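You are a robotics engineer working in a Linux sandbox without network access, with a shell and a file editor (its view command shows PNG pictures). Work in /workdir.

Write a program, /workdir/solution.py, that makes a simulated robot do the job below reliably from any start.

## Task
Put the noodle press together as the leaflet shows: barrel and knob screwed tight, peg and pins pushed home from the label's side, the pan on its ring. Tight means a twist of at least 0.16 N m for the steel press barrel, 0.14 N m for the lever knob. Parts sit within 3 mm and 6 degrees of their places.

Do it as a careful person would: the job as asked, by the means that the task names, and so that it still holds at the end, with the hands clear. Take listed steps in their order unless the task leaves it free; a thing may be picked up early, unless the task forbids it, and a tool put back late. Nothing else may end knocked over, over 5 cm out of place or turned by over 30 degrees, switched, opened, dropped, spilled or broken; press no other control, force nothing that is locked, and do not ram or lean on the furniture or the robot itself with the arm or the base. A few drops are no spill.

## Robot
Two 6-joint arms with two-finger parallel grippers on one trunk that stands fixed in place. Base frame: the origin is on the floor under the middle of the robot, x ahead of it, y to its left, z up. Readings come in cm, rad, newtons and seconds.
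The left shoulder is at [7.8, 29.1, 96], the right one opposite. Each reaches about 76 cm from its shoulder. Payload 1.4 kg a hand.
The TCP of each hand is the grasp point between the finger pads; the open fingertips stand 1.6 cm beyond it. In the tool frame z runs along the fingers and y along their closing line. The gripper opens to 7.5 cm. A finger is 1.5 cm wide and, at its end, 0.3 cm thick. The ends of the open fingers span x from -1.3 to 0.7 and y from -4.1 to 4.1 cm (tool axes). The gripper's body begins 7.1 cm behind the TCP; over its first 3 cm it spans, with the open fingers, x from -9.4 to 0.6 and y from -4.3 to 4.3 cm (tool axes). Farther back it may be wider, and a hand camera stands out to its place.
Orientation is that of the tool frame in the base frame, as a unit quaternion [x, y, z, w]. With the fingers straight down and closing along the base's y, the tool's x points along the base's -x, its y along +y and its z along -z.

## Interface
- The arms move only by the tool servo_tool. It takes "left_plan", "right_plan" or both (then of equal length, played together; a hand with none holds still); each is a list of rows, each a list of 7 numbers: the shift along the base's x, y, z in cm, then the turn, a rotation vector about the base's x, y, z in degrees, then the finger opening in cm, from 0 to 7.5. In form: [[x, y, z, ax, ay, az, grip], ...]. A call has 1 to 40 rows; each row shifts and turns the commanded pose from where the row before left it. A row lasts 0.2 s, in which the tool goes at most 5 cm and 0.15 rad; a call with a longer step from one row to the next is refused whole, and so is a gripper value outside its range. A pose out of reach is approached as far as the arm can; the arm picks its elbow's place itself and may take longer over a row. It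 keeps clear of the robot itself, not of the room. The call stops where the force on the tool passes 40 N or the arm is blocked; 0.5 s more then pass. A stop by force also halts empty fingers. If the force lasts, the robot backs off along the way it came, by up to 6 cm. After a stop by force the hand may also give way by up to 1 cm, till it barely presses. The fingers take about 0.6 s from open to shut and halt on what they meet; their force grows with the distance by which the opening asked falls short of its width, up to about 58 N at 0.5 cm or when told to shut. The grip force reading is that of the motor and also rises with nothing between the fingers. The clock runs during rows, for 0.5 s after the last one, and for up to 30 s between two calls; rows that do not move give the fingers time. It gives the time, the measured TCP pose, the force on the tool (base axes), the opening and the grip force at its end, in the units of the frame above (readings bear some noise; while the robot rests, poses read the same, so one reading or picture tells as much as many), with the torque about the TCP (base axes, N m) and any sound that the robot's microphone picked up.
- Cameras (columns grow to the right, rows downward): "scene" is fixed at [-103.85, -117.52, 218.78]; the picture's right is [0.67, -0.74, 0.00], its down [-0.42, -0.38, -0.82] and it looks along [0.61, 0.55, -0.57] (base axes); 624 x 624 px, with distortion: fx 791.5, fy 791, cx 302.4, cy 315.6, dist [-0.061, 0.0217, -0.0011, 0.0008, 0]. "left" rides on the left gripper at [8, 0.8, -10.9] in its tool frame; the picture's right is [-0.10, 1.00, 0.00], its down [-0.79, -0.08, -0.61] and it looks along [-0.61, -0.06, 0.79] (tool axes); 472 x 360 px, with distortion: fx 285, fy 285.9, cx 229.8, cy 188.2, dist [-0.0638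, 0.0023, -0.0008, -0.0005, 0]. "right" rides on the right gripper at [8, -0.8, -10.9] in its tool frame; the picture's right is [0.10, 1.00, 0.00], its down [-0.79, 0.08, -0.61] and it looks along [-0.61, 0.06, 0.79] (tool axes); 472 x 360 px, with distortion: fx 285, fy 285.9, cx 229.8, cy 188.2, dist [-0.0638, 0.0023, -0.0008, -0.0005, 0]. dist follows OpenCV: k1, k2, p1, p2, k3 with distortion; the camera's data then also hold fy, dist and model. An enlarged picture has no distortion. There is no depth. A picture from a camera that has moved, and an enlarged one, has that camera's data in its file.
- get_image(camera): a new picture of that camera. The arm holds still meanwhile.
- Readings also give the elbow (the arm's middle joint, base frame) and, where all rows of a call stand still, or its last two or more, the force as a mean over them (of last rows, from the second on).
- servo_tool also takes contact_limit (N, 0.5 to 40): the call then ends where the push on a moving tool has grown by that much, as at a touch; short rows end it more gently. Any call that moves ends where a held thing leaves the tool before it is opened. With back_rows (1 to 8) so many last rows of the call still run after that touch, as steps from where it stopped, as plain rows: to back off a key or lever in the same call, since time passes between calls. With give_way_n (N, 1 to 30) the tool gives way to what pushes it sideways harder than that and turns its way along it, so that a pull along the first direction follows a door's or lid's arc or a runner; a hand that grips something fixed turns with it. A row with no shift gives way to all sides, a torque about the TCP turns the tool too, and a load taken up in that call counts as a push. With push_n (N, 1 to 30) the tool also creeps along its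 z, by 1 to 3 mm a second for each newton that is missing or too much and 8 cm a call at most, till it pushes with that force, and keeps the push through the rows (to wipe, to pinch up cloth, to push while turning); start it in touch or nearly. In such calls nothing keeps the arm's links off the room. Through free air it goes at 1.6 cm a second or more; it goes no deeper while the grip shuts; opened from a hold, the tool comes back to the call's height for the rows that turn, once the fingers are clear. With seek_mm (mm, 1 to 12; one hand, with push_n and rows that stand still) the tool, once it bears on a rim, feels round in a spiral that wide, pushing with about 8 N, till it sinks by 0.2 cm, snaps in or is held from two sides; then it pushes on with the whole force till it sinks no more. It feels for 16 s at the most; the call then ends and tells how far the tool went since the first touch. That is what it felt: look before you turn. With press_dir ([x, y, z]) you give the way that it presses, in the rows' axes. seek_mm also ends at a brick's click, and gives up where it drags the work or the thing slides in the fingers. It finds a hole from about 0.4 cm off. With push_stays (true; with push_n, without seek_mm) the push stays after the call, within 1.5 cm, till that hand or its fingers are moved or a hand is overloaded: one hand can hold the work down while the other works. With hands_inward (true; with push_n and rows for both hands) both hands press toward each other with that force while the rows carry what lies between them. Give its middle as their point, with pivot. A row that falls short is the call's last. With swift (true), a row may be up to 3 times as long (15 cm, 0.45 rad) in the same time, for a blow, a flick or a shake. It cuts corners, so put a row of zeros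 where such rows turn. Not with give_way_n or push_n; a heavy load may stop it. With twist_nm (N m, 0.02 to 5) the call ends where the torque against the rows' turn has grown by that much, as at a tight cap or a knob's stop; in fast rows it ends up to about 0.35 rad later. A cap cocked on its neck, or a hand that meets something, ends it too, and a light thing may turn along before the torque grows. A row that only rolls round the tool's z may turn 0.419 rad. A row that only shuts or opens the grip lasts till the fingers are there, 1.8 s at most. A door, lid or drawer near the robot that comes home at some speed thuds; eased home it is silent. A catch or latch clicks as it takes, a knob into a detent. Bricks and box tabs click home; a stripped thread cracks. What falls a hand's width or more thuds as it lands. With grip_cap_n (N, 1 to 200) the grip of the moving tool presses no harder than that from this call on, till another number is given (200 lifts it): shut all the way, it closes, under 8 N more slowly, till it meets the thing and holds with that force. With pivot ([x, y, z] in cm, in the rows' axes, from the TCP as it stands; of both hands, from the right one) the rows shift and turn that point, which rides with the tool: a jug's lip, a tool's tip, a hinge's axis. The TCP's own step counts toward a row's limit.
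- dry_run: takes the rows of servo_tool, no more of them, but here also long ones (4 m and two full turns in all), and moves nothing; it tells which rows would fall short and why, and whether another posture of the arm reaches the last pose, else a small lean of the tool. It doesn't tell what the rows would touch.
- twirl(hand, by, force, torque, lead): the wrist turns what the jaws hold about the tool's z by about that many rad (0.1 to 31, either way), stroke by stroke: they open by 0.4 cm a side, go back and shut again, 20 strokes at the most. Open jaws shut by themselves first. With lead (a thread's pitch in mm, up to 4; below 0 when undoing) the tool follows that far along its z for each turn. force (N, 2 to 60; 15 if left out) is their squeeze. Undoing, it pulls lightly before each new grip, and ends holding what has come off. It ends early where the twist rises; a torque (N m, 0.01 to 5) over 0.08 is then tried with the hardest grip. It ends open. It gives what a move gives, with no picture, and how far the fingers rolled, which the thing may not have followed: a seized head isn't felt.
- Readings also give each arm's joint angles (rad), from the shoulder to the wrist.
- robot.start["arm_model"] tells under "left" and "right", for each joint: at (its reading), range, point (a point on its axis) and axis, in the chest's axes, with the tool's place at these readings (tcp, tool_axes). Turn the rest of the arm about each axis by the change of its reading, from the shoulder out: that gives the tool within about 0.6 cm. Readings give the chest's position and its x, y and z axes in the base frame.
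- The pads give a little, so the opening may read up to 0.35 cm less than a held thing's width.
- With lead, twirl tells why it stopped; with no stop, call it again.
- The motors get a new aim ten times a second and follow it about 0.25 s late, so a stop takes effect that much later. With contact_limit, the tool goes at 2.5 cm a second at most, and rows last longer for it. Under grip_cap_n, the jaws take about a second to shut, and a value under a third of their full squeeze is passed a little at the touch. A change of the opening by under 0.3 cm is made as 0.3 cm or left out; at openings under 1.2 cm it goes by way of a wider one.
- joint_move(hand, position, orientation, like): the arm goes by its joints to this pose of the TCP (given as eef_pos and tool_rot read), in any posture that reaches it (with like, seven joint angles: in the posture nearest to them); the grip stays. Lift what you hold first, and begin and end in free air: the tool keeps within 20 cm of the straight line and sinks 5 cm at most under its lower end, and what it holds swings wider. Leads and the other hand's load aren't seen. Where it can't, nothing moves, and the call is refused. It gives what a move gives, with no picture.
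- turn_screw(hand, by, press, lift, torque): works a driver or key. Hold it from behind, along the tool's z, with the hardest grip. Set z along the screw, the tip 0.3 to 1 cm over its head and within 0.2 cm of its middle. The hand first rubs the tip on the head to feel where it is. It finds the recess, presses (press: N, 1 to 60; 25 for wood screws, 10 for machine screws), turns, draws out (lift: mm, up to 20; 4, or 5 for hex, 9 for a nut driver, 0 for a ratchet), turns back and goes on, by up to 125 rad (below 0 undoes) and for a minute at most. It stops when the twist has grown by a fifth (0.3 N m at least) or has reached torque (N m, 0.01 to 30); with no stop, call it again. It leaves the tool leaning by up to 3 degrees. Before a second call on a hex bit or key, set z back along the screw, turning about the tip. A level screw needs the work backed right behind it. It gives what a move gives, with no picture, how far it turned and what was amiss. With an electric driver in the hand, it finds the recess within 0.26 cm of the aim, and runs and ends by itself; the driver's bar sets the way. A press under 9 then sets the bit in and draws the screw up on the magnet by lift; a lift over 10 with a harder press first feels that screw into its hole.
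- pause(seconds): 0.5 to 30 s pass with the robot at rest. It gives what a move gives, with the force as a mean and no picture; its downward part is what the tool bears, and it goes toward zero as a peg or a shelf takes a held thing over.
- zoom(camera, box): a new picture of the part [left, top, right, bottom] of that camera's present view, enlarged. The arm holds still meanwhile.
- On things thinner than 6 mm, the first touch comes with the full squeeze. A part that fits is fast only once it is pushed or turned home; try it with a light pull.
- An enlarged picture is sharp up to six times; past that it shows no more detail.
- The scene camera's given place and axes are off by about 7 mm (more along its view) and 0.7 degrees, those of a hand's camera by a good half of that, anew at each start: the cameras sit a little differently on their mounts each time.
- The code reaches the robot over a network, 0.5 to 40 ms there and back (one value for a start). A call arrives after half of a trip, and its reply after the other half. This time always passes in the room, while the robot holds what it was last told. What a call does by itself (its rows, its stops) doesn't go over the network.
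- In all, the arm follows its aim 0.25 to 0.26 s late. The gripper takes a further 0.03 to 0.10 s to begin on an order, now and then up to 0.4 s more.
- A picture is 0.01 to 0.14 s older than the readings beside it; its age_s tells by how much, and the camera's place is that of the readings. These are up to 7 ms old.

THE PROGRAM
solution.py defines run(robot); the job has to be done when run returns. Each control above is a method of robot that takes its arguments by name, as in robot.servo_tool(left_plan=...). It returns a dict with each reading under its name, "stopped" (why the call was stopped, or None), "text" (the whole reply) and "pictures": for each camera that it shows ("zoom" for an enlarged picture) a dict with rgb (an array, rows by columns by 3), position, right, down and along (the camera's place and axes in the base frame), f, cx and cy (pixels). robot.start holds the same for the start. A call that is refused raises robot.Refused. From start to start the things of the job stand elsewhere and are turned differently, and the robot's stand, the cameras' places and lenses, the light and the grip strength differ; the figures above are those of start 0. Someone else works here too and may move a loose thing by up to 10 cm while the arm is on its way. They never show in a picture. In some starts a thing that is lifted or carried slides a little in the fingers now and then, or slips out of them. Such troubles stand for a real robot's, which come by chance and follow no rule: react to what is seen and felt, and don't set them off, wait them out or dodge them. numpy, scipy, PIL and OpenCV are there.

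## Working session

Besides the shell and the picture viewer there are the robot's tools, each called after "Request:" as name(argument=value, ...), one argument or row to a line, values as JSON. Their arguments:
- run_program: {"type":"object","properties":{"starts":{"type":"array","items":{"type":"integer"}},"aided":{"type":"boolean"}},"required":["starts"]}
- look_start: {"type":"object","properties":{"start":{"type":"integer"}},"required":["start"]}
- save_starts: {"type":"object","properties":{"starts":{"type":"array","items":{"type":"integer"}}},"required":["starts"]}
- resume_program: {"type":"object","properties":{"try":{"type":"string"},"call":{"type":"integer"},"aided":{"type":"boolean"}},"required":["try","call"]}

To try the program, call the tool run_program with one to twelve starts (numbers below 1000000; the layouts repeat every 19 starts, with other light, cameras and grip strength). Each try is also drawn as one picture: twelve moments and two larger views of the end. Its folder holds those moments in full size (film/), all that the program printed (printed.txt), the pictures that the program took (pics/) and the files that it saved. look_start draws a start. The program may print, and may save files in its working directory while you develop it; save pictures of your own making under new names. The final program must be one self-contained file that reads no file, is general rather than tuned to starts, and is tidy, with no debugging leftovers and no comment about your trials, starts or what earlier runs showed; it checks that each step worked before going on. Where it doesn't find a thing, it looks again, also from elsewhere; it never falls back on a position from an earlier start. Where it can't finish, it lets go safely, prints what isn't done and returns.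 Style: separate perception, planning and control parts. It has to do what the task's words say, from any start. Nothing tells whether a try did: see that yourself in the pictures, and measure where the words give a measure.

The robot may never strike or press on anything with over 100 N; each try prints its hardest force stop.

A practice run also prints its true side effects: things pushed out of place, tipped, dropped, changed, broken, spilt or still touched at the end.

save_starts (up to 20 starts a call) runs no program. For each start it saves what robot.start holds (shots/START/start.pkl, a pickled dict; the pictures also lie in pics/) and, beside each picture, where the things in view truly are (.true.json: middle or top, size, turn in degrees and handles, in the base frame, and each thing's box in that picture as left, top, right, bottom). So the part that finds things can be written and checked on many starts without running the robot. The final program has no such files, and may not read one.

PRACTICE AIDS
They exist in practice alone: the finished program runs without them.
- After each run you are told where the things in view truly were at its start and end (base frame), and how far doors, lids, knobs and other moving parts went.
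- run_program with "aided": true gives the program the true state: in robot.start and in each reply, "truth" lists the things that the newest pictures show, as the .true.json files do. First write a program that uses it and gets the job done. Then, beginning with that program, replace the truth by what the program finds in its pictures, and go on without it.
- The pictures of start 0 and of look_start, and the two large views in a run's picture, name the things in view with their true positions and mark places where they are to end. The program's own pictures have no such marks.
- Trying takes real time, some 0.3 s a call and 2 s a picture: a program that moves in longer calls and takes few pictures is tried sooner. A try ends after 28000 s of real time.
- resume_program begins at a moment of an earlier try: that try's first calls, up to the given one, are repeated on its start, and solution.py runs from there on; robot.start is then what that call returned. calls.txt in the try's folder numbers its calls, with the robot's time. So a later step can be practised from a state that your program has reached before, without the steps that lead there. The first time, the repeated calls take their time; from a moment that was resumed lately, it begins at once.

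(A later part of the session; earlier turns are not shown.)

```bash
cd /workdir && cat src/c1_vision.py
```

```text
# ======================================================================================
# Perception 1: fitting the models' edges to pictures
# ======================================================================================

class Unknown:
    """A vector that the pictures are to tell, with a normal prior around zero."""

    def __init__(self, spread):
        self.spread = np.array(spread, float)
        self.value = np.zeros(len(self.spread))


def spread6(shifts, turns):
    """Spreads of a pose from cm and degrees, each a number or one per axis."""
    return np.r_[np.broadcast_to(shifts, 3), np.broadcast_to(turns, 3) * DEG]


class Calibration:
    """What lies between an arm's readings and the true poses of its tool and camera."""

    PLAY = np.array([0.16, 0.07, 0.02, 0.03, 0.07, 0.07]) * DEG

    def __init__(self, hand):
        self.hand = hand
        self.offsets = Unknown(np.array([1.2, 1.5, 1.5, 2.5, 2.5, 2.5]) * DEG)
        self.footing = Unknown(spread6((0.9, 0.4, 0.5), (0.4, 0.8, 0.05)))
        self.mount = Unknown(spread6(0.35, 0.3))

    def base(self):
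        at = frame(origin=arm_base(self.hand))
        return at @ twist(self.footing.value) @ inv(at)

    def forward(self, q):
        return self.base() @ forward(self.hand, q)

    def inverse(self, tools):
        return inverse(self.hand, inv(self.base()) @ tools)

    def balls(self, q, riding):
        centres, radii = arm_balls(self.hand, q, riding)
        return apply(self.base(), centres), radii

    def true_joints(self, read, strain=0.0):
        return read + self.offsets.value + joint_sag(self.hand, read) - self.PLAY * strain

    def read_joints(self, true, strain=0.0):
        return 2 * true - self.true_joints(true, strain)


class Stance:
    """An arm as it stands at one moment."""

    def __init__(self, calibration, read, strain, width):
        self.calibration, self.hand, self.width = calibration, calibration.hand, width
        self.bent = calibration.true_joints(read, strain) - calibration.offsets.value
        self.slack = Unknown(spread6(0.05, 0.1))
        self.unknowns = [calibration.offsets, calibration.footing, self.slack]

    def joints(self):
        return self.bent + self.calibration.offsets.value

    def pose(self):
        return self.calibration.forward(self.joints()) @ twist(self.slack.value)

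    def balls(self):
        return self.calibration.balls(self.joints(), hand_balls(self.width))


class Body:
    """A thing of the job. It stands in the room or rides on a carrier: the stand or a hand."""

    def __init__(self, kind, pivot, spread, rest=None):
        self.kind, self.shape = kind, SHAPES[kind]
        self.put(pivot, spread, rest)

    def put(self, pivot, spread, rest=None, carrier=None):
        """Believe it at carrier * pivot * rest, give or take the spread about the pivot."""
        self.carrier, self.pivot, self.error = carrier, pivot, Unknown(spread)
        self.rest = np.eye(4) if rest is None else rest

    def loosen(self, spread):
        self.put(self.pivot @ twist(self.error.value), spread, self.rest, self.carrier)

    def local(self):
        return self.pivot @ twist(self.error.value) @ self.rest

    def chain(self, picture=None):
        """The carriers, a hand taken as it stood when the picture was made."""
        if self.carrier is None:
            return []
        if isinstance(self.carrier, Body):
            return [self.carrier]
        return [picture.stances[self.carrier.hand] if picture else self.carrier.stance]

    def pose(self, picture=None):
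        chain = self.chain(picture)
        return chain[0].pose() @ self.local() if chain else self.local()

    @property
    def unknowns(self):
        return [self.error]

    def middle(self):
        return apply(self.pose(), self.shape.middle)


def camera_pose(data):
    u, _, v = np.linalg.svd(np.array([data["right"], data["down"], data["along"]], float).T)
    return frame(u @ v, data["position"])


# Paints: the hue in degrees, its spread, and the least depth of colour.
HUES = {"green": (-135, 20, 0.08), "yellow": (-82, 17, 0.13), "brown": (-55, 11, 0.15), "red": (-20, 19, 0.15)}


class Picture:
    """A pinhole picture, with the arms' stances at its moment."""

    def __init__(self, data, camera, stances, mount, tool_read=None):
        self.camera, self.stances, self.mount = camera, stances, mount
        self.focal = np.array([data["f"], data.get("fy") or data["f"]], float)
        self.centre = np.array([data["cx"], data["cy"]], float) + PIXEL_SHIFT
        self.rgb = np.ascontiguousarray(data["rgb"][..., :3])
        if data.get("dist") is not None:
            self.rgb = cv2.undistort(self.rgb, self.intrinsics(), np.array(data["dist"], float))
        self.size = np.array(self.rgb.shape[1::-1])
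        self.given = camera_pose(data)
        self.stance = stances.get(camera)
        self.unknowns = [mount]
        if self.stance:
            self.given = inv(tool_read) @ self.given
            self.unknowns += self.stance.unknowns
            self.gripper = gripper_shape(self.stance.width)
        self._tones = self._paints = None

    def intrinsics(self):
        return np.array([[self.focal[0], 0, self.centre[0]], [0, self.focal[1], self.centre[1]], [0, 0, 1]])

    def pose(self):
        mounted = self.given @ twist(self.mount.value)
        return self.stance.pose() @ mounted if self.stance else mounted

    def view_of(self, body):
        return inv(self.pose()) @ body.pose(self)

    def project(self, points):
        return points[..., :2] / np.maximum(points[..., 2:], 1e-3) * self.focal + self.centre

    def tones(self):
        """Brightness and two colour differences; colour counts more, as shadows leave it alone."""
        if self._tones is None:
            mix = np.array([[0.33, 0.34, 0.33], [1.1, -1.1, 0], [-0.35, -0.35, 0.7]], np.float32)
            self._tones = cv2.GaussianBlur(cv2.transform(self.rgb.astype(np.float32), mix), (0, 0), 0.8)
        return self._tones

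    def paints(self):
        """How much each pixel looks like each paint, judged against the bench's green."""
        if self._paints is None:
            logs = np.log(cv2.GaussianBlur(self.rgb.astype(np.float32), (0, 0), 0.9) + 8)
            chroma, light = logs[..., ::2] - logs[..., 1:2], logs.mean(-1)
            greenish = (chroma[..., 0] < -0.09) & (chroma[..., 1] < -0.02) & (light > 3.9)
            bench = np.median(chroma[greenish], 0) if greenish.sum() > 3000 else np.float32([-0.21, -0.21])
            a, b = np.moveaxis(chroma - bench - 0.21, -1, 0)
            hue, depth = np.arctan2(b, a) / np.float32(DEG), np.hypot(a, b)
            paints = {name: np.clip((depth - least) / 0.07, 0, 1) * np.exp(-0.5 * (wrap(hue - mean, 360) / spread) ** 4)
                      for name, (mean, spread, least) in HUES.items()}
            paints["grey"] = np.clip((0.17 - depth) / 0.07, 0, 1)
            usual = cv2.blur(paints["green"] * light, (61, 61)) / (cv2.blur(paints["green"], (61, 61)) + 1e-4)
            odd = np.clip((np.abs(light - usual) - 0.12) / 0.4, 0, 1)
            paints["steel"] = np.maximum(np.minimum(paints["green"] + paints["grey"], 1) * odd, 0.7 * paints["grey"])
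            self._paints = {name: (255 * np.clip(p, 0, 1)).astype(np.uint8) for name, p in paints.items()}
        return self._paints

    def silhouette(self, shape, view, grow=0):
        mask = np.zeros(self.rgb.shape[:2], np.uint8)
        for hull in shape.hulls:
            seen = apply(view, hull)
            if seen[:, 2].max() > 2:
                seen[:, 2] = np.maximum(seen[:, 2], 1.0)
                cv2.fillConvexPoly(mask, cv2.convexHull(np.round(self.project(seen)).astype(np.int32)), 1)
        return cv2.dilate(mask, np.ones((2 * grow + 1,) * 2, np.uint8)) > 0

    def open_view(self, bodies, grow=2):
        """The pixels that show neither the robot nor any of the given bodies."""
        back = inv(self.pose())
        covered = self.silhouette(self.gripper, back @ self.stance.pose(), 5).astype(np.uint8)
        for centres, radii in [s.balls() for s in self.stances.values() if s is not self.stance]:
            for centre, radius in zip(apply(back, centres), radii):
                if centre[2] > max(radius, 0.5 * norm(centre[:2])):
                    size = 1.25 * (radius + 0.3) * self.focal[0] * norm(centre) / centre[2] ** 2
                    cv2.circle(covered, tuple(int(v) for v in self.project(centre)), int(size), 1, -1)
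        for body in bodies:
            covered |= self.silhouette(body.shape, self.view_of(body), grow)
        return covered == 0

    def contrast(self, pixels, normals, reach):
        """Along each normal, from -reach to reach: where the edges are and how strong, 0 to 1."""
        steps = np.arange(-reach - 2, reach + 3)
        line = pixels[:, None] + steps[:, None] * normals[:, None]
        profile = 0
        for aside in (-2, 0, 2):
            at = (line + aside * normals[:, None, ::-1] * (-1, 1)).astype(np.float32)
            profile = profile + cv2.remap(self.tones(), at, None, cv2.INTER_LINEAR, borderMode=cv2.BORDER_REPLICATE) / 3
        slope = norm(profile[:, 2:] - profile[:, :-2]) / 2
        before, here, after = slope[:, :-2], slope[:, 1:-1], slope[:, 2:]
        peak = (here > before) & (here >= after)
        places = steps[2:-2] + np.where(peak, 0.5 * (before - after) / np.minimum(before - 2 * here + after, -1e-6), 0)
        strength = np.maximum(here / (profile[:, 2:-2, 0] + 50) - 0.008, 0) * peak
        return places, strength / (strength + 0.025)

    def blocked(self, points, bodies):
        """Which points (camera frame) the robot or the given bodies hide."""
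        pose = self.pose()
        solids = [(b.shape, b.pose(self)) for b in bodies]
        if self.stance:
            solids.append((self.gripper, self.stance.pose()))
        balls = [s.balls() for hand, s in self.stances.items() if hand != self.camera]
        return hidden_from(pose[:3, 3], apply(pose, points), solids, balls)


def hidden_from(eye, points, solids, balls):
    """Which points lie behind posed shapes or behind sets of balls."""
    hidden = np.zeros(len(points), bool)
    ranges = norm(points - eye)
    rays = (points - eye) / ranges[:, None]
    for shape, pose in solids:
        middle = apply(pose, shape.middle) - eye
        near = ~hidden & (middle @ middle - (rays @ middle) ** 2 < (shape.radius + 0.2) ** 2)
        if near.any():
            back = inv(pose)
            hidden[near] = shape.hides(apply(back, eye), apply(back, points[near]), 0.06)
    for centres, radii in balls:
        ahead = rays @ (centres - eye).T
        along = np.clip(ahead, 0, ranges[:, None])
        hidden |= (((centres - eye) ** 2).sum(1) - 2 * along * ahead + along ** 2 < (1.15 * radii + 0.1) ** 2).any(1)
    return hidden


PIXEL_SHIFT = 0.0


def outline(picture, shape, view, others, most=350):
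    """Evenly spread edge points of a shape that are in view: model points and image normals."""
    eye = inv(view)[:3, 3]
    points, tangents = shape.edges(eye)
    seen = apply(view, points)
    pixels = picture.project(seen)
    along = picture.project(seen + Shape.STEP * tangents @ view[:3, :3].T) - pixels
    share = norm(along) / 3 * ((seen[:, 2] > 2) & (pixels > 5).all(1) & (pixels < picture.size - 6).all(1))
    share *= min(1.0, 2 * most / max(np.minimum(share, 1).sum(), 1))
    keep = np.flatnonzero(np.arange(len(points)) * 0.6180339887 % 1 < share)
    keep = keep[~shape.hides(eye, points[keep], -0.03)]
    keep = keep[~picture.blocked(seen[keep], others)]
    return points[keep], along[keep][:, ::-1] * (1, -1) / norm(along[keep])[:, None]


def edge_gradients(picture, view, points, normals):
    """Places of points along their normals, and how a twist of the body changes them."""
    seen = apply(view, points)
    pull = normals * picture.focal / seen[:, 2:]
    pull = np.c_[pull, -(pull * seen[:, :2]).sum(1) / seen[:, 2]] @ view[:3, :3]
    return (picture.project(seen) * normals).sum(1), np.c_[pull, np.cross(points, pull)]


def search_edges(strength, effect):
    """Cross-entropy search for the standard-normal error that lays most points on edges."""
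    _, sizes, axes = np.linalg.svd(effect, full_matrices=False)
    sizes = sizes / np.sqrt(len(effect))
    axes = axes[sizes > 0.6]
    if not len(axes):
        return np.zeros(effect.shape[1])
    effect = (effect @ axes.T).astype(np.float32)
    reach, rows = strength.shape[1] // 2, np.arange(len(effect))[:, None]
    random = np.random.default_rng(0)
    tries, scale = random.normal(size=(3000, len(axes))) * 1.3, np.full(len(axes), 0.6)
    for blur in np.geomspace(max(sizes[0] / 6, 1.0), 0.8, 5):
        field = np.zeros_like(strength, np.float32)
        for k in range(-int(2.5 * blur), int(2.5 * blur) + 1):
            np.maximum(field, np.roll(strength, k, 1) * np.exp(-0.5 * (k / blur) ** 2), out=field)
        field[:, [0, -1]] = field.mean()
        places = np.clip((effect @ tries.T.astype(np.float32) + reach + 0.5).astype(int), 0, 2 * reach)
        score = field[rows, places].mean(0) - 0.004 * (tries ** 2).sum(1)
        best = tries[np.argsort(-score)[:25]]
        scale = np.minimum(0.75 * scale, 1.5 * blur / sizes[:len(axes)])
        tries = np.vstack([best, np.repeat(best, 36, 0) + random.normal(size=(900, len(axes))) * scale])
    return best[0] @ axes


class Match:
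    """The edges of one body in one picture, found within a covariance of its expected view."""

    def __init__(self, picture, body, covariance, others):
        self.picture, self.body = picture, body
        self.quality, self.count = 0.0, 0
        expected = picture.view_of(body)
        root = np.linalg.cholesky(covariance + np.diag(spread6(0.02, 0.1) ** 2))
        error = np.zeros(6)
        for stage, width in enumerate((None, 2.5, 1.2)):
            view = expected @ twist(root @ error)
            if stage < 2:
                points, normals = outline(picture, body.shape, view, others, 150 if stage == 0 else 350)
            if len(points) < 12:
                return
            places, effect = edge_gradients(picture, view, points, normals)
            effect = effect @ root
            reach = int(np.clip(3 * norm(effect).mean() + 4, 6, 110)) if stage == 0 else 7
            offsets, strength = picture.contrast(picture.project(apply(view, points)), normals, reach)
            if stage == 0:
                error = search_edges(strength, effect)
                continue
            step, rows = np.zeros(6), np.arange(len(points))
            for tolerance in (width, 0.75 * width, 0.6 * width):
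                fit = strength * np.exp(-0.5 * ((offsets - (effect @ step)[:, None]) / tolerance) ** 2)
                pick = fit.argmax(1)
                weights, found = fit[rows, pick], offsets[rows, pick]
                step = np.linalg.solve(effect.T @ (effect * weights[:, None]) + np.eye(6),
                                       effect.T @ (weights * found) - error)
            error = error + step
        self.view, self.count = expected @ twist(root @ error), len(points)
        self.points, self.normals, self.places = points, normals, places + found
        self.weights = strength[rows, pick] * (np.abs(found - effect @ step) < 2.5)
        self.quality = self.agreement(self.view)

    def agreement(self, view=None):
        """The share of the edges in view that the picture bears out, 0 to 1."""
        view = self.picture.view_of(self.body) if view is None else view
        misses = self.places - edge_gradients(self.picture, view, self.points, self.normals)[0]
        return float((self.weights * np.exp(-0.5 * (misses / 1.3) ** 2)).mean())


class Adjustment:
    """Least squares over some unknowns, from any number of matches."""

    def __init__(self, unknowns):
        self.unknowns = list(dict.fromkeys(unknowns))
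        ends = np.cumsum([len(u.value) for u in self.unknowns])
        self.starts = {u: end - len(u.value) for u, end in zip(self.unknowns, ends)}
        self.prior = np.concatenate([u.spread for u in self.unknowns]) ** -2.0
        self.covariance = np.diag(1 / self.prior)

    def effect(self, picture, body):
        """The body's view, the columns that bear on it, and their effect as twists of the body."""
        view = picture.view_of(body)
        back, columns, twists = inv(view), [], []
        involved = picture.unknowns + body.unknowns + [u for c in body.chain(picture) for u in c.unknowns]
        for unknown in dict.fromkeys(involved):
            for i in range(len(unknown.value) if unknown in self.starts else 0):
                unknown.value[i] += 1e-5
                d = (back @ picture.view_of(body)) * 1e5
                unknown.value[i] -= 1e-5
                columns.append(self.starts[unknown] + i)
                twists.append([d[0, 3], d[1, 3], d[2, 3], d[2, 1], d[0, 2], d[1, 0]])
        return view, np.array(columns, int), np.array(twists).reshape(-1, 6).T

    def match(self, picture, body, bodies, inflate=1.0):
        _, columns, effect = self.effect(picture, body)
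        covariance = effect @ self.covariance[np.ix_(columns, columns)] @ effect.T
        return Match(picture, body, covariance * inflate ** 2, [b for b in bodies if b is not body])

    def solve(self, matches, tolerances=(20, 6, 2.5, 1.2, 1.0), rounds=2):
        for _ in range(rounds):
            terms = []
            for m in matches:
                view, columns, effect = self.effect(m.picture, m.body)
                places, gradients = edge_gradients(m.picture, view, m.points, m.normals)
                terms.append((columns, gradients @ effect, m.places - places, m.weights * min(1.0, 100 / m.count)))
            values = np.concatenate([u.value for u in self.unknowns])
            step = np.zeros(len(values))
            for tolerance in tolerances:
                information, pull = np.diag(self.prior), -self.prior * values
                for columns, gradients, misses, weights in terms:
                    weights = weights / (1 + ((misses - gradients @ step[columns]) / tolerance) ** 2) ** 1.5
                    information[np.ix_(columns, columns)] += gradients.T @ (gradients * weights[:, None])
                    pull[columns] += gradients.T @ (weights * misses)
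                step = np.linalg.solve(information, pull)
            for unknown, start in self.starts.items():
                unknown.value += step[start:start + len(unknown.value)]
            tolerances = tolerances[-3:]
        self.covariance = np.linalg.inv(information)


def fit(pictures, targets, bodies, also=(), rounds=2):
    """Fit the targets' poses to the pictures; gives each target's (quality, number of edge points)."""
    adjustment = Adjustment([b.error for b in targets] + list(also))
    matches = []
    for body, picture in itertools.product(targets, pictures):
        match = adjustment.match(picture, body, bodies, 1.5 if matches else 1.0)
        if match.quality > 0.25:
            matches.append(match)
            adjustment.solve(matches, rounds=1)
    for _ in range(rounds - 1):
        matches = [adjustment.match(p, b, bodies, 3.0) for p in pictures for b in targets]
        matches = [m for m in matches if m.count]
        adjustment.solve([m for m in matches if m.quality > 0.2])
    result = {}
    for body in targets:
        own = [m for m in matches if m.body is body]
        count = sum(m.count for m in own)
        result[body] = (sum(m.agreement() * m.count for m in own) / max(count, 1), count)
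    return result
```

```bash
cd /workdir && cat src/c2_finder.py src/d_room.py
```

```text
# ======================================================================================
# Perception 2: finding things anywhere on the bench by their colour and outline
# ======================================================================================

CELL, CORNER, CELLS = 0.5, np.array([12.0, -64.0]), np.array([176, 312])
PAINTS = {"stand": ["brown"], "upright": ["brown"], "head": ["red"], "knob": ["red"], "barrel": ["steel"],
          "leaflet": ["grey"], "pin": ["red", "steel"], "pan": ["yellow", "steel"]}

# The directions in a part that can point down when it lies still, the usual one first.
DOWNS = {
    "die": [-Z, Z, Y],
    "barrel": [-Z, Z, (1, 0, 0.055)],
    "plunger": [-Z, X, Y, X + Y, X - Y, Z],
    "upright": [-Z, Y, X],
    "lever": [-Z, Y, -Y, (0.1, 0, 1), (-0.01, 0, 1)],
    "head": [-Z, X, Y],
    "knob": [-Z, X, (1, 0, -0.39), Z],
    "pan": [-Z, Z],
    "pin": [(0, 0.079, -1), -Y],
    "peg": [(0, 0.05, -1), -Y],
}
GROOVES = [turn(Z, angle) @ shift(x, -2.5, 1.6) for x in (-5, 0, 5) for angle in (0, np.pi)]
PERIODS = {"die": 60, "barrel": 1, "knob": 1, "plunger": 180, "upright": 180, "head": 180, "rest": 180, "block": 180,
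           "stand": 180}


def rest_poses(kind):
    """The poses in which a thing lies on a top at z = 0."""
    poses = []
    for down in np.array(DOWNS.get(kind, [-Z]), float):
        axis = np.cross(down, -Z)
        pose = turn(axis / norm(axis) if norm(axis) else X, np.arccos(-down[2] / norm(down)))
        lowest = apply(pose, np.vstack(SHAPES[kind].hulls))[:, 2].min()
        poses.append(shift(0, 0, -lowest * (down[2] > -1 or down[1] != 0)) @ pose)
    return poses


def on_top(shift_spread, turn_spread, lean=0.1):
    """Spread of a thing that lies on the bench, about a level pivot."""
    return spread6((shift_spread, shift_spread, 0.02 + lean / 10), (lean, lean, turn_spread))


def stand_on_bench(body, pose, spread):
    pivot = shift(*apply(pose, body.shape.middle)[:2], BENCH)
    body.put(pivot, spread, inv(pivot) @ pose)


def colour_agreement(picture, body, others):
    """The shares of a body's visible silhouette that have its paint and the bench's, and its pixels."""
    mask = picture.silhouette(body.shape, picture.view_of(body))
    if mask.any():
        eye = picture.pose()[:3, 3]
        mask &= picture.open_view([b for b in others if b is not body and
                                   norm(b.middle() - eye) - b.shape.radius < norm(body.middle() - eye)], 0)
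    paints, count = picture.paints(), mask.sum()
    own = sum(paints[p][mask].sum() for p in set(PAINTS.get(body.kind, ["yellow"])))
    bare = np.maximum(paints["green"][mask] - 2.0 * paints["steel"][mask], 0).sum()
    return own / 255 / max(count, 1), bare / 255 / max(count, 1), count


class Finder:
    """Searches a set of pictures for things that the known bodies do not account for."""

    def __init__(self, pictures, known, allowed=True):
        self.pictures, self.known, self.allowed = pictures, list(known), allowed
        self.open = [p.open_view(known) for p in pictures]
        for picture, mask in zip(pictures, self.open):
            v, u = np.indices(mask.shape)
            rays = np.dstack([(np.dstack([u, v]) - picture.centre) / picture.focal, np.ones(mask.shape)])
            mask &= rays @ picture.pose()[2, :3] < -0.3 * norm(rays)

    def accept(self, body):
        self.known.append(body)
        for picture, mask in zip(self.pictures, self.open):
            mask &= ~picture.silhouette(body.shape, picture.view_of(body), 2)

    def votes(self, paints, heights):
        """For cells at some heights over the bench: the share of views with each paint, and their number."""
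        sums = np.zeros((len(heights), *CELLS, 4), np.float32)
        for picture, mask in zip(self.pictures, self.open):
            layers = np.dstack([picture.paints()[p] for p in (paints * 3)[:3]] + [np.full(mask.shape, 255, np.uint8)])
            layers *= mask[..., None]
            camera = picture.intrinsics() @ inv(picture.pose())[:3]
            for total, height in zip(sums, heights):
                cells = np.array([[0, CELL, CORNER[0]], [CELL, 0, CORNER[1]], [0, 0, BENCH + height], [0, 0, 1]])
                total += cv2.warpPerspective(layers, camera @ cells, tuple(int(n) for n in CELLS[::-1]),
                                             flags=cv2.INTER_LINEAR | cv2.WARP_INVERSE_MAP)
        views = sums[..., 3] / 255
        return {p: sums[..., i] / 255 / (views + 0.3) for i, p in enumerate(paints)}, views

    def bench(self):
        """The cells of the bench's top."""
        shares, views = self.votes(["green"], [0.0])
        green = ((shares["green"][0] > 0.45) & (views[0] > 0.9)).astype(np.uint8)
        _, labels, stats, _ = cv2.connectedComponentsWithStats(cv2.morphologyEx(green, cv2.MORPH_OPEN, np.ones((5, 5))))
        large = 1 + np.flatnonzero(stats[1:, cv2.CC_STAT_AREA] > 0.15 * stats[1:, cv2.CC_STAT_AREA].max(initial=0))
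        cells = cv2.findNonZero(np.isin(labels, large).astype(np.uint8))
        return green > 0 if cells is None else cv2.fillConvexPoly(green * 0, cv2.convexHull(cells), 1) > 0

    def candidates(self, kind, rest, count):
        """The poses, of a thing that lies in a given way, which the colours speak for most."""
        shape, random = SHAPES[kind], np.random.default_rng(0)
        rest = shift(*-apply(rest, shape.middle)[:2], 0) @ rest
        corners = apply(rest, np.vstack(shape.hulls))
        low, high = corners.min(0) - (2, 2, 0), corners.max(0) + (2, 2, 0)
        large = kind in ("stand", "leaflet")
        high[2], samples = (1.0, 200) if large else (high[2], 70)
        step = 0.5 if high[2] - low[2] < 3 else 1.0
        heights = np.arange(low[2] + step / 2 + 0.1, high[2], step)
        points = random.uniform(low, high, (8000, 3))
        level = random.integers(len(heights), size=len(points))
        points[:, 2] = heights[level]
        local = apply(inv(rest), points)
        depths = np.array([(local @ p[:, :3].T + p[:, 3]).max(-1) for p in shape.planes])
        paints = list(dict.fromkeys(PAINTS.get(kind, ["yellow"])))
        shares, _ = self.votes(paints + ["green"], heights)
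        groups = [(np.flatnonzero((depths[i::len(paints)] < -0.08).any(0))[:samples],
                   1.5 * shares[p] if p == "steel" else shares[p] - 1.2 * shares["green"], 1 / (1 + i))
                  for i, p in enumerate(paints)]
        shell = np.flatnonzero(np.abs(depths.min(0) - 1.3) < 0.6)[:samples]
        groups.append((shell, 0.5 * shares["green"] - shares[paints[0]], 0.4 + 0.4 * len(paints)))
        cells = np.argwhere((cv2.dilate(groups[0][1].max(0), np.ones((13, 13) if kind == "pin" else (5, 5))) > 0.3) & self.allowed)
        cells = cells[(cells % (2 if large else 1) == 0).all(1)]
        period = PERIODS.get(kind, 360) if abs(rest[2, 2]) > 0.9 else 360
        yaws = np.linspace(0, period * DEG, int(period * DEG * min(shape.radius, 12) / 0.7) + 1, endpoint=False)
        if kind == "leaflet":
            yaws = yaws[np.sin(yaws) < -0.8]
        scores = np.zeros((len(yaws), len(cells)), np.float32)
        for chosen, field, weight in groups:
            field = np.pad(field, ((0, 0), (60, 60), (60, 60)))
            starts, strides = (cells + 60) @ (field.shape[2], 1), np.array([field.shape[2], 1])
            for score, yaw in zip(scores, yaws):
                offsets = np.round(apply(turn(Z, yaw), points[chosen])[:, :2] / CELL).astype(int) @ strides
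                score += weight * field.ravel()[starts + (offsets + level[chosen] * field[0].size)[:, None]].mean(0)
        found = []
        least = max(0.05, 0.6 * scores.max(initial=0) - 0.05)
        while len(found) < count and scores.max(initial=0) > least:
            k, i = np.unravel_index(scores.argmax(), scores.shape)
            found.append((float(scores[k, i]), on_bench(*(CORNER + CELL * cells[i]), yaws[k]) @ rest))
            alike = np.abs(wrap(yaws - yaws[k], period * DEG)) < 0.6
            scores[np.ix_(alike, norm(cells - cells[i]) * CELL < 1.5 + shape.radius / 4)] = 0
        return found

    def best_pictures(self, body, count):
        sizes = [(p.silhouette(body.shape, p.view_of(body)) & mask).sum() for p, mask in zip(self.pictures, self.open)]
        return [self.pictures[i] for i in np.argsort(sizes)[::-1][:count] if sizes[i] > 60]

    def find(self, kind, rests, count=4, lean=0.1):
        """The best-fitting body of a kind, or None, and how well it fits."""
        candidates = [(colour + 0.6 * (rest is rests[0]), pose) for rest in rests
                      for colour, pose in self.candidates(kind, rest, count if rest is rests[0] else 2)]
        if kind in ("pin", "peg"):
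            candidates += [(1.2, b.pose() @ groove) for b in self.known if b.kind == "rest" for groove in GROOVES]
        if kind == "die":
            candidates = [(colour, pose @ turn(Z, a * DEG)) for colour, pose in candidates for a in (0, 20, 40)]
        if kind == "stand":
            candidates = [(colour, pose @ end) for colour, pose in candidates for end in turns(Z, 2)]
        best, best_score = None, 0.0
        for colour, pose in candidates:
            body = Body(kind, np.eye(4), np.ones(6))
            angle = 10 if kind == "die" else np.clip(40 / body.shape.radius, 3, 8)
            stand_on_bench(body, pose, on_top(0.5 + body.shape.radius / 25, angle, lean))
            pictures = self.best_pictures(body, 5)
            quality, edges = fit(pictures, [body], self.known)[body]
            shares = np.array([colour_agreement(p, body, self.known) for p in pictures]).reshape(-1, 3)
            paint, green = shares[:, 2] @ shares[:, :2] / max(shares[:, 2].sum(), 1)
            score = quality + 0.4 * (paint - green) + 0.2 * colour
            if quality > 0.4 and edges > 30 and paint > 0.3 and score > best_score:
                best, best_score = body, score
        return best, best_score


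def rough_stands(pictures):
    """Poses of the stand by its colour alone, which needs no calibration, and each one end for end."""
    return [pose @ end for _, pose in Finder(pictures, []).candidates("stand", np.eye(4), 2) for end in turns(Z, 2)]


def adjust(pictures, bodies, inflate=2.0):
    """Fit bodies, arms and cameras to the pictures; gives the matches, picture by picture."""
    adjustment = Adjustment([b.error for b in bodies] + [u for p in pictures for u in p.unknowns])
    matches = []
    for picture in pictures:
        match = adjustment.match(picture, bodies[0], bodies, 1.5 if matches else 1.0)
        if match.quality > 0.45:
            matches.append(match)
            adjustment.solve(matches, rounds=1)
    for widen in (3.0, 2.0):
        matches = [adjustment.match(p, b, bodies, widen) for p in pictures for b in bodies]
        adjustment.solve([m for m in matches if m.quality > 0.45])
    return matches


def calibrate(pictures, guesses):
    """Calibrate the arms and cameras on pictures of the stand; gives the stand and each picture's agreement."""
    unknowns, tries = [u for p in pictures for u in p.unknowns], []
    for first, guess in itertools.product((0, 2), guesses):
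        for unknown in unknowns:
            unknown.value = 0 * unknown.value
        stand = Body("stand", guess, on_top(2.0, 6.0))
        matches = adjust(pictures[first:] + pictures[:first], [stand])
        agreement = np.array([m.agreement() if m.count else 0.0 for m in matches])
        tries.append((agreement.mean(), stand, agreement, [u.value for u in unknowns]))
        if agreement.min() > 0.48 and agreement.mean() > 0.62:
            break
    _, stand, agreement, values = max(tries, key=lambda t: t[0])
    for unknown, value in zip(unknowns, values):
        unknown.value = value
    return stand, agreement


# ======================================================================================
# Perception 3: what is believed about the bench
# ======================================================================================

FIXTURES = ("leaflet", "block", "rest")
INVENTORY = ("leaflet", "pan", "lever", "block", "rest", "upright", "upright", "plunger", "head", "die", "knob",
             "peg", "pin", "pin", "barrel")

# The space that things may fill as long as their places are not known.
UNSEEN = (Shape().box(0, 100, -100, 100, 60, 95.5, edges=False).box(64, 100, -100, 100, 60, 103, edges=False)
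          .box(74, 100, -100, 100, 60, 180, edges=False))
WALL = Shape().box(0, 30, -120, 120, 60, 200, edges=False)
REACH_AREA = np.array([(x, y) for x in np.arange(15, 80, 2.5) for y in np.arange(-60, 86, 2.5)])


class Room:
    """The things whose places are known, and the kinds of those that are missing."""

    def __init__(self):
        self.bodies, self.seated, self.stand = [], {}, None
        self.missing, self.last_seen = list(INVENTORY), []
        self.obstacles, self.top = [], True
        self.bench = self.off_bench = np.zeros((0, 2))

    def loose(self):
        return [b for b in self.bodies if b.carrier is None and b is not self.stand and b.kind not in FIXTURES]

    def solids(self, but=()):
        """Shapes, poses and extra berths of all that stands still."""
        found = list(self.obstacles)
        for body in self.bodies:
            if body not in but and (body.carrier is None or body.carrier is self.stand):
                free = body.carrier is None and body is not self.stand
                found.append((body.shape, body.pose(), free * (0.6 if body.kind == "upright" else 0.2)))
        return found

    def map_bench(self, top):
        """Take over the cells of the bench's top; a wall may stand behind its far edge."""
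        cells = np.argwhere(np.ones(CELLS, bool)[::3, ::3]) * 3
        inside, rim = (cv2.morphologyEx(top.astype(np.uint8), op, np.ones((7, 7)))[tuple(cells.T)] > 0
                       for op in (cv2.MORPH_ERODE, cv2.MORPH_GRADIENT))
        self.top, self.bench, self.off_bench = top, CORNER + CELL * cells[inside], CORNER + CELL * cells[rim]
        self.obstacles = [(WALL, shift(self.bench[:, 0].max(), 0, 0), 0.0)]

    def lose(self, body):
        self.last_seen.append(body.middle())
        self.missing.append(body.kind)
        if body is not self.stand:
            self.bodies.remove(body)

    def check(self, pictures):
        """Give up the belief in things on the bench whose places show the bare bench."""
        for body in [b for b in self.bodies if b.carrier is None and b.kind not in self.missing]:
            shares = np.array([colour_agreement(p, body, self.bodies) for p in pictures])
            if shares[:, 2].sum() > 150 and shares[:, 2] @ (shares[:, 1] - shares[:, 0]) > 0.15 * shares[:, 2].sum():
                stand_on_bench(body, body.pose(), on_top(0.5, 3))
                if fit([p for p, share in zip(pictures, shares) if share[2] > 30], [body], self.bodies)[body][0] < 0.42:
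                    self.lose(body)

    def seek(self, pictures, upset):
        """Look for the missing things in the pictures; upset things may lie on any side."""
        if "stand" in self.missing:
            others = [b for b in self.bodies if b.carrier is None and b is not self.stand]
            found, _ = Finder(pictures, others, self.top).find("stand", [np.eye(4)], 3)
            if found is None:
                return
            stand_on_bench(self.stand, found.pose(), on_top(0.3, 2))
            self.missing.remove("stand")
        finder = Finder(pictures, self.bodies, self.top)
        for kind in sorted(self.missing, key=INVENTORY.index):
            found, _ = finder.find(kind, rest_poses(kind)[:None if upset else 1], lean=2.0 if upset else 0.1)
            if found is not None:
                finder.accept(found)
                self.bodies.append(found)
                self.missing.remove(kind)
        if not self.missing:
            self.last_seen = []
```

```bash
cd /workdir && sed -n 1,300p src/e_plan.py
```

```text
# ======================================================================================
# Planning 1: clearance and paths
# ======================================================================================

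TRUNK = (Shape().box(-12, 17, -46, 46, 76, 86, edges=False).box(-8, 5, -6, 6, 60, 150, edges=False)
         .box(0, 12.5, 24, 36, 85, 97, edges=False).box(0, 12.5, -36, -24, 85, 97, edges=False)
         .box(-9, 12, -13, 13, 142, 162, edges=False))
FINE, FREE = 0.1, 2.0
ROOM = 0.07


class Stuck(Exception):
    """A step that did not work out."""


class Space:
    """The clearance of one arm, and of what it carries, from everything else."""

    def __init__(self, arm, solids, other, width, load=None):
        self.hand, self.calibration, self.other = arm.hand, arm.calibration, other
        self.solids = [(shape, inv(pose), apply(pose, shape.middle), pad) for shape, pose, pad in solids]
        self.riding = hand_balls(width)
        self.riding[-len(HAND_BALLS):, 3] += 0.4
        self.outer = len(self.riding) - 2
        if load is not None:
            self.riding = np.vstack([self.riding, np.c_[load, np.zeros(len(load))]])

    def joints(self, tools):
        return self.calibration.inverse(tools)

    def room(self, q):
        return joint_room(q - self.calibration.offsets.value)

    def gaps(self, q, bench=True):
        """The least gap for each set of joint angles; gaps over 4 cm count as 4."""
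        flat = np.reshape(q, (-1, 6))
        gaps = [self._gaps(flat[i:i + 400], bench) for i in range(0, len(flat), 400)]
        return np.concatenate(gaps + [np.zeros(0)]).reshape(np.shape(q)[:-1])

    def _gaps(self, q, bench):
        centres, radii = self.calibration.balls(q, self.riding)
        riders = len(self.riding)
        own = norm(centres[:, self.outer:riders, None] - centres[:, None, riders + 3:]) - radii[riders + 3:]
        least = np.minimum((own - radii[self.outer:riders, None]).min((1, 2)) + 1.0, 4.0)
        centres, radii = centres[:, :-3], radii[:-3] + 0.8 * (np.arange(len(radii) - 3) >= riders)
        gaps = centres[..., 2] - radii - BENCH if bench else np.full(centres.shape[:2], 4.0)
        squares = (centres ** 2).sum(-1)
        for shape, back, middle, pad in self.solids:
            near = squares - 2 * centres @ middle + middle @ middle < (shape.radius + radii + pad + 4) ** 2
            if near.any():
                found = shape.distance(apply(back, centres[near])) - radii[np.nonzero(near)[1]] - pad
                gaps[near] = np.minimum(gaps[near], found)
        if self.other is not None:
            balls, sizes = self.other
            apart = np.sqrt(np.maximum(squares[..., None] - 2 * centres @ balls.T + (balls ** 2).sum(1), 0))
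            gaps = np.minimum(gaps, (apart - sizes).min(-1) - radii - 0.6)
        return np.minimum(gaps.min(1), least)


def straight(a, b, step=0.035):
    return np.linspace(a, b, 2 + int(np.abs(b - a).max() / step))


def find_path(space, start, goal, margin=FREE, tries=500):
    """Corner points of a free path in joint space: two trees grow till they meet."""
    ends = np.array([start, goal])
    end_gaps, end_room = space.gaps(ends) - 0.15, np.minimum(space.room(ends), 0.03) - 1e-6

    def free_part(a, b):
        q = straight(a, b)
        away = np.abs(q[:, None] - ends).max(-1)
        need = np.minimum((end_gaps + 7 * np.maximum(away - 0.04, 0)).min(1), margin)
        bad = (space.gaps(q) < need) | (space.room(q) < end_room.min())
        return q[:bad.argmax()] if bad.any() else q

    def is_free(a, b):
        return len(free_part(a, b)) == len(straight(a, b))

    if not end_gaps[1] > 0:
        raise Stuck("no room for the %s arm" % space.hand)
    if is_free(start, goal):
        return [start, goal]
    random = np.random.default_rng(1)
    trees = [[[start]], [[goal]]]
    for tree, end in zip(trees, ends):
        tool = space.calibration.forward(end)
        for way in (Z, -tool[:3, 2], (Z - tool[:3, 2]) / 2):
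            branch = [end]
            for q in space.joints(np.array([moved(tool, d * way) for d in (3, 6, 10, 14, 18)])):
                if np.isnan(q).any() or not is_free(branch[-1], q):
                    break
                branch = branch + [q]
                tree.append(branch)
    for i in range(tries):
        near, far = (tree[random.integers(len(tree))][-1] for tree in trees[::1 - 2 * (i % 2)])
        target = near + random.uniform(-0.2, 0.6) * (far - near)
        target = target + (0, -0.2, -0.1, 0.1, 0, 0) + random.normal(size=6) * (0.08 + 0.08 * (i // 2 % 7))
        target = np.clip(target, JOINT_LOW + 0.15, JOINT_HIGH - 0.15)
        for tree in trees[::1 - 2 * (i % 2)]:
            branch = min(tree, key=lambda b: norm(b[-1] - target))
            part = free_part(branch[-1], target)
            if len(part) < 3:
                break
            target = part[-1]
            tree.append(branch + [target])
        if norm(trees[0][-1][-1] - trees[1][-1][-1]) < 1e-9:
            path = trees[0][-1] + trees[1][-1][-2::-1]
            for _ in range(2):
                dense = [start] + [q for a, b in zip(path, path[1:]) for q in np.linspace(a, b, 4)[1:]]
                path, at = [start], 0
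                while at < len(dense) - 1:
                    at = next((k for k in range(len(dense) - 1, at + 1, -1) if is_free(dense[at], dense[k])), at + 1)
                    path.append(dense[at])
            return path
    raise Stuck("no free path for the %s arm" % space.hand)


def moved(tools, vectors):
    """Poses shifted in the base frame."""
    tools = tools.copy()
    tools[..., :3, 3] += vectors
    return tools


def backed(tools, distance):
    return moved(tools, -distance * tools[..., :3, 2])


def way_costs(space, ways, bench=True):
    """Costs of ways (n x k tool poses); infinite where one is out of reach or not clear."""
    q = space.joints(ways)
    room = space.room(q).min(1)
    good = (room > ROOM) & (np.abs(np.diff(np.nan_to_num(q), axis=1)).max((1, 2), initial=0) < 0.9)
    costs = np.full(len(ways), np.inf)
    gaps = space.gaps(q[good], False).min(1, initial=4.0)
    if bench:
        lowest = (hand_balls(2.0)[:, :3] @ ways[good][..., 2, :3, None])[..., 0] - hand_balls(2.0)[:, 3]
        sides = np.abs(ways[good][..., 2, 1:2]) * (space.riding[0, 1] - hand_balls(2.0)[0, 1])
        gaps[((lowest - sides).min(2) + ways[good][..., 2, 3]).min(1, initial=np.inf) < BENCH + FINE] = 0
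    costs[good] = np.where(gaps > FINE, 0.5 / (np.maximum(gaps, 0) + 0.4) + 0.15 / np.minimum(room[good], 0.4), np.inf)
    return costs


# ======================================================================================
# Planning 2: grasps, and the ways of the parts into the press (in the stand's frame)
# ======================================================================================

def around(count):
    return [np.array([np.cos(a), np.sin(a), 0.0]) for a in np.arange(count) * np.pi / count]


def rim_holds():
    return [(5.05 * side * u + 3.2 * Z, u, 0.3, 9.0, 3.0) for u in around(6) for side in (1, -1)]


# Holds: the point between the pads, the closing line, the width there, how far the fingers
# may reach below that point, and a cost.
HOLDS = {
    "stand": [((-9.5, 0, 17.0), Y, 1.8, 9.0, 0.0)],
    "die": [((0, 0, z), u, 4.8, dip, cost) for u in around(6)[1::2] for z, dip, cost in ((1.4, 0.4, 0.5), (0.9, 0.6, 0.0))],
    "barrel": [((0, 0, 3.5), u, 4.58, 9.0, 0.0) for u in around(12)],
    "plunger": [((0, 0, 9.0), Y, 3.5, 9.0, 0.0)] + [((0, 0, z), u, 3.5, 9.0, 0.5) for u in around(8) for z in (4.0, 6.0)],
    "upright": [((0, 0, 16.0), Y, 1.6, 0.9, 0.3), ((0, 0, 14.0), Y, 1.6, 9.0, 0.0), ((0, 0, 10.0), Y, 1.6, 9.0, 0.2),
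                ((0, 0, 13.6), X, 4.0, 9.0, 0.3), ((0, 0, 10.0), X, 4.0, 9.0, 0.5)],
    "lever": [((x, 0, 1.4), Y, 1.8, 1.0, cost) for x, cost in ((-1.2, 0.0), (-3.3, 0.2), (-5.0, 0.7), (4.0, 1.0))],
    "head": [((0, 0, 1.0), X, 4.2, 0.7, 0.0)] + [((0, y, 1.0), X, 4.2, 0.7, 0.6) for y in (-2.0, 2.0)],
    "knob": [((0, 0, 2.4), u, 3.2, 9.0, 0.0) for u in around(12)],
    "pan": [((0, y, 3.3), X, 1.4, 1.0, cost) for y, cost in ((-7.0, 0.0), (-8.5, 0.3), (-10.0, 0.8))] + rim_holds(),
    "pin": [((0, -1.0, 0), X, 1.6, 0.55, 0.0)],
    "peg": [((0, -0.9, 0), X, 1.6, 0.55, 0.0)],
}


class Grasps:
    """All grasps of a kind of part: tool poses in its frame, widths, openings and costs."""

    def __init__(self, kind, down=-Z, step=10):
        found = []
        for (point, closing, width, dip, cost), tilt, side in itertools.product(
                HOLDS[kind], np.arange(-180, 180, step) * DEG, (1, -1)):
            z = turn(closing, tilt)[:3, :3] @ -Z
            axes = np.array([np.cross(side * closing, z), side * closing, z]).T
            low = down @ axes
            if low[2] > -0.1 and abs(low[1]) < 0.2:
                middle, corner = np.array([0, 0, 0.4]), np.array([0.8 * np.clip(3 * low[0], -1, 1), 0, 1.6])
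                excess = 0.8 * abs(low[0]) + 1.2 * low[2] - dip
                contact = middle + (corner - middle) * max(excess, 0) / max((corner - middle) @ low, 0.1)
                found.append((frame(axes, point - axes @ contact), width, cost + 0.5 * (1 - low[2])))
        poses, widths, costs = (np.array(a) for a in zip(*found))
        clear = np.ones(len(poses), bool)
        for width in set(widths):
            balls = hand_balls(width)[-len(HAND_BALLS) if width < 1 else 0:]
            for back in (0, 1.5, 3):
                centres = balls[:, :3] - back * Z
                centres = centres @ np.swapaxes(poses[:, :3, :3], 1, 2) + poses[:, None, :3, 3]
                clear &= (widths != width) | ((SHAPES[kind].distance(centres) - balls[:, 3]).min(1) > -0.2)
        self.poses, self.widths, self.costs = poses[clear], widths[clear], costs[clear]


def opening(width):
    return min(width + 2.2, 7.5)


SYMMETRY = {"die": turns(Z, 6), "barrel": turns(Z, 24), "knob": turns(Z, 24), "plunger": turns(Z, 2),
            "upright": turns(Z, 2), "head": turns(Z, 2), "pin": turns(Y, 12), "peg": turns(Y, 12),
            "lever": turns(Z, 1), "pan": turns(Z, 1)}


class Step:
    """A part's way into the press: it waits at the first pose, hovers, enters, and ends at the last."""

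    def __init__(self, name, kind, seat, entry, guides=(), hover=0.45, aside=(0, 0, 0)):
        self.name, self.kind, self.guides, self.hover = name, kind, guides, hover
        self.seat, self.depth = shift(*seat), norm(entry)
        self.inward = -np.array(entry) / self.depth
        self.tip = np.array(TIPS.get(kind, (0, 0, 0)), float)
        self.way = np.array([moved(self.seat, offset) for offset in
                             (entry - 2.2 * self.inward + aside, entry - hover * self.inward, np.divide(entry, 2), 0.0)])

    def liking(self, grasps, widths):
        """Extra costs of grasps for this step."""
        if self.kind in SCREWED:
            return np.where(grasps[:, 2, 2] < -0.999, 0.0, np.inf)
        return np.where(widths < 1, np.inf, 0.0)


STRADDLE = 1.6
SCREWED = ("barrel", "knob")
TIPS = {"pin": (0, 5.6, 0), "peg": (0, 8.55, 0), "lever": (-12.75, 0, 0)}
UPRIGHTS = ["first upright", "second upright"]
STEPS = [
    Step("die", "die", (4, 0, 10.6), (0, 0, 0.8)),
    Step("barrel", "barrel", (4, 0, 12.3), (0, 0, 0.8), hover=1.0),
    Step("plunger", "plunger", (4, 0, 10.9), (0, 0, 6.4)),
    Step("first upright", "upright", (-9.5, 1.8, 8.4), (0, 0, 3.0), aside=(0, 1.8, -0.7)),
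    Step("second upright", "upright", (-9.5, -1.8, 8.4), (0, 0, 3.0), aside=(0, -1.8, -0.7)),
    Step("peg", "peg", (-9.5, -4.0, 9.9), (0, -8.55, 0)),
    Step("lever", "lever", (3.25, 0, 18.4), (0, 0, 7.0), UPRIGHTS),
    Step("pivot pin", "pin", (-9.5, -2.6, 19.7), (0, -5.6, 0), ["second upright"]),
    Step("fork pin", "pin", (4.0, -1.75, 19.7), (0, -5.6, 0), ["plunger"]),
    Step("head block", "head", (-9.5, 0, 23.4), (0, 0, 2.0), UPRIGHTS),
    Step("knob", "knob", (15.7, 0, 20.0), (0, 0, 1.0), ["lever"], hover=1.0),
    Step("pan", "pan", (4, 0, 1.9), (0, -11.0, 0)),
]


# ======================================================================================
# Planning 3: views, transfers and the moving of the stand
# ======================================================================================

WORK_POSE = np.array([42.0, 24.0, -160 * DEG])
PARKED = np.array([-0.95, 0.0, 1.65, 1.3, 1.57, 0.0])


def bench_ways(tools):
    """Tool poses of a pick from the bench: waiting, nearing, gripping, lifted."""
    return np.stack([backed(tools, 5.5), backed(tools, 2.5), tools, moved(tools, 3.5 * Z)], -3)


def basis(first, hint):
    first = first / norm(first)[:, None]
    second = np.cross(first, hint)
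    second /= norm(second)[:, None]
    return np.stack([first, second, np.cross(first, second)], -1)


def footprint_gaps(places, points):
    """Distances from points to the stand's base for rows of (x, y, yaw)."""
    d = points[None, :, :2] - places[:, None, :2]
    c, s = np.cos(places[:, 2:]), np.sin(places[:, 2:])
    local = np.stack([d[..., 0] * c + d[..., 1] * s, d[..., 1] * c - d[..., 0] * s], -1)
    return norm(np.maximum(np.abs(local) - (15, 7.5), 0))


def place_of(pose):
    return np.r_[pose[:2, 3], yaw_of(pose)]


def bench_poses(places):
    poses = np.tile(np.eye(4), (len(places), 1, 1))
    c, s = np.cos(places[:, 2]), np.sin(places[:, 2])
    poses[:, 0, 0], poses[:, 0, 1], poses[:, 1, 0], poses[:, 1, 1] = c, -s, s, c
    poses[:, :2, 3], poses[:, 2, 3] = places[:, :2], BENCH
    return poses


def sliding_wrenches(poses, points):
    """The forces (N), and torques (N m) about the given points, that slide the stand through its poses."""
    feet = np.array([apply(pose, at_height(oblong(-15, 15, -7.5, 7.5), 0)) for pose in poses])
    forces = 1.0 * unit(np.gradient(feet, axis=0) * (1, 1, 0) + 1e-9)
    return np.hstack([forces.sum(1), np.cross(feet - points[:, None], forces).sum(1) * (0, 0, 0.01)])


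class Transfer:
    """Which arm takes a part and how; spot is set where it only goes to another place on the bench."""

    def __init__(self, body, arm, grasp, width, cost, spot=None):
        self.body, self.arm, self.grasp, self.width, self.cost, self.spot = body, arm, grasp, width, cost, spot
```

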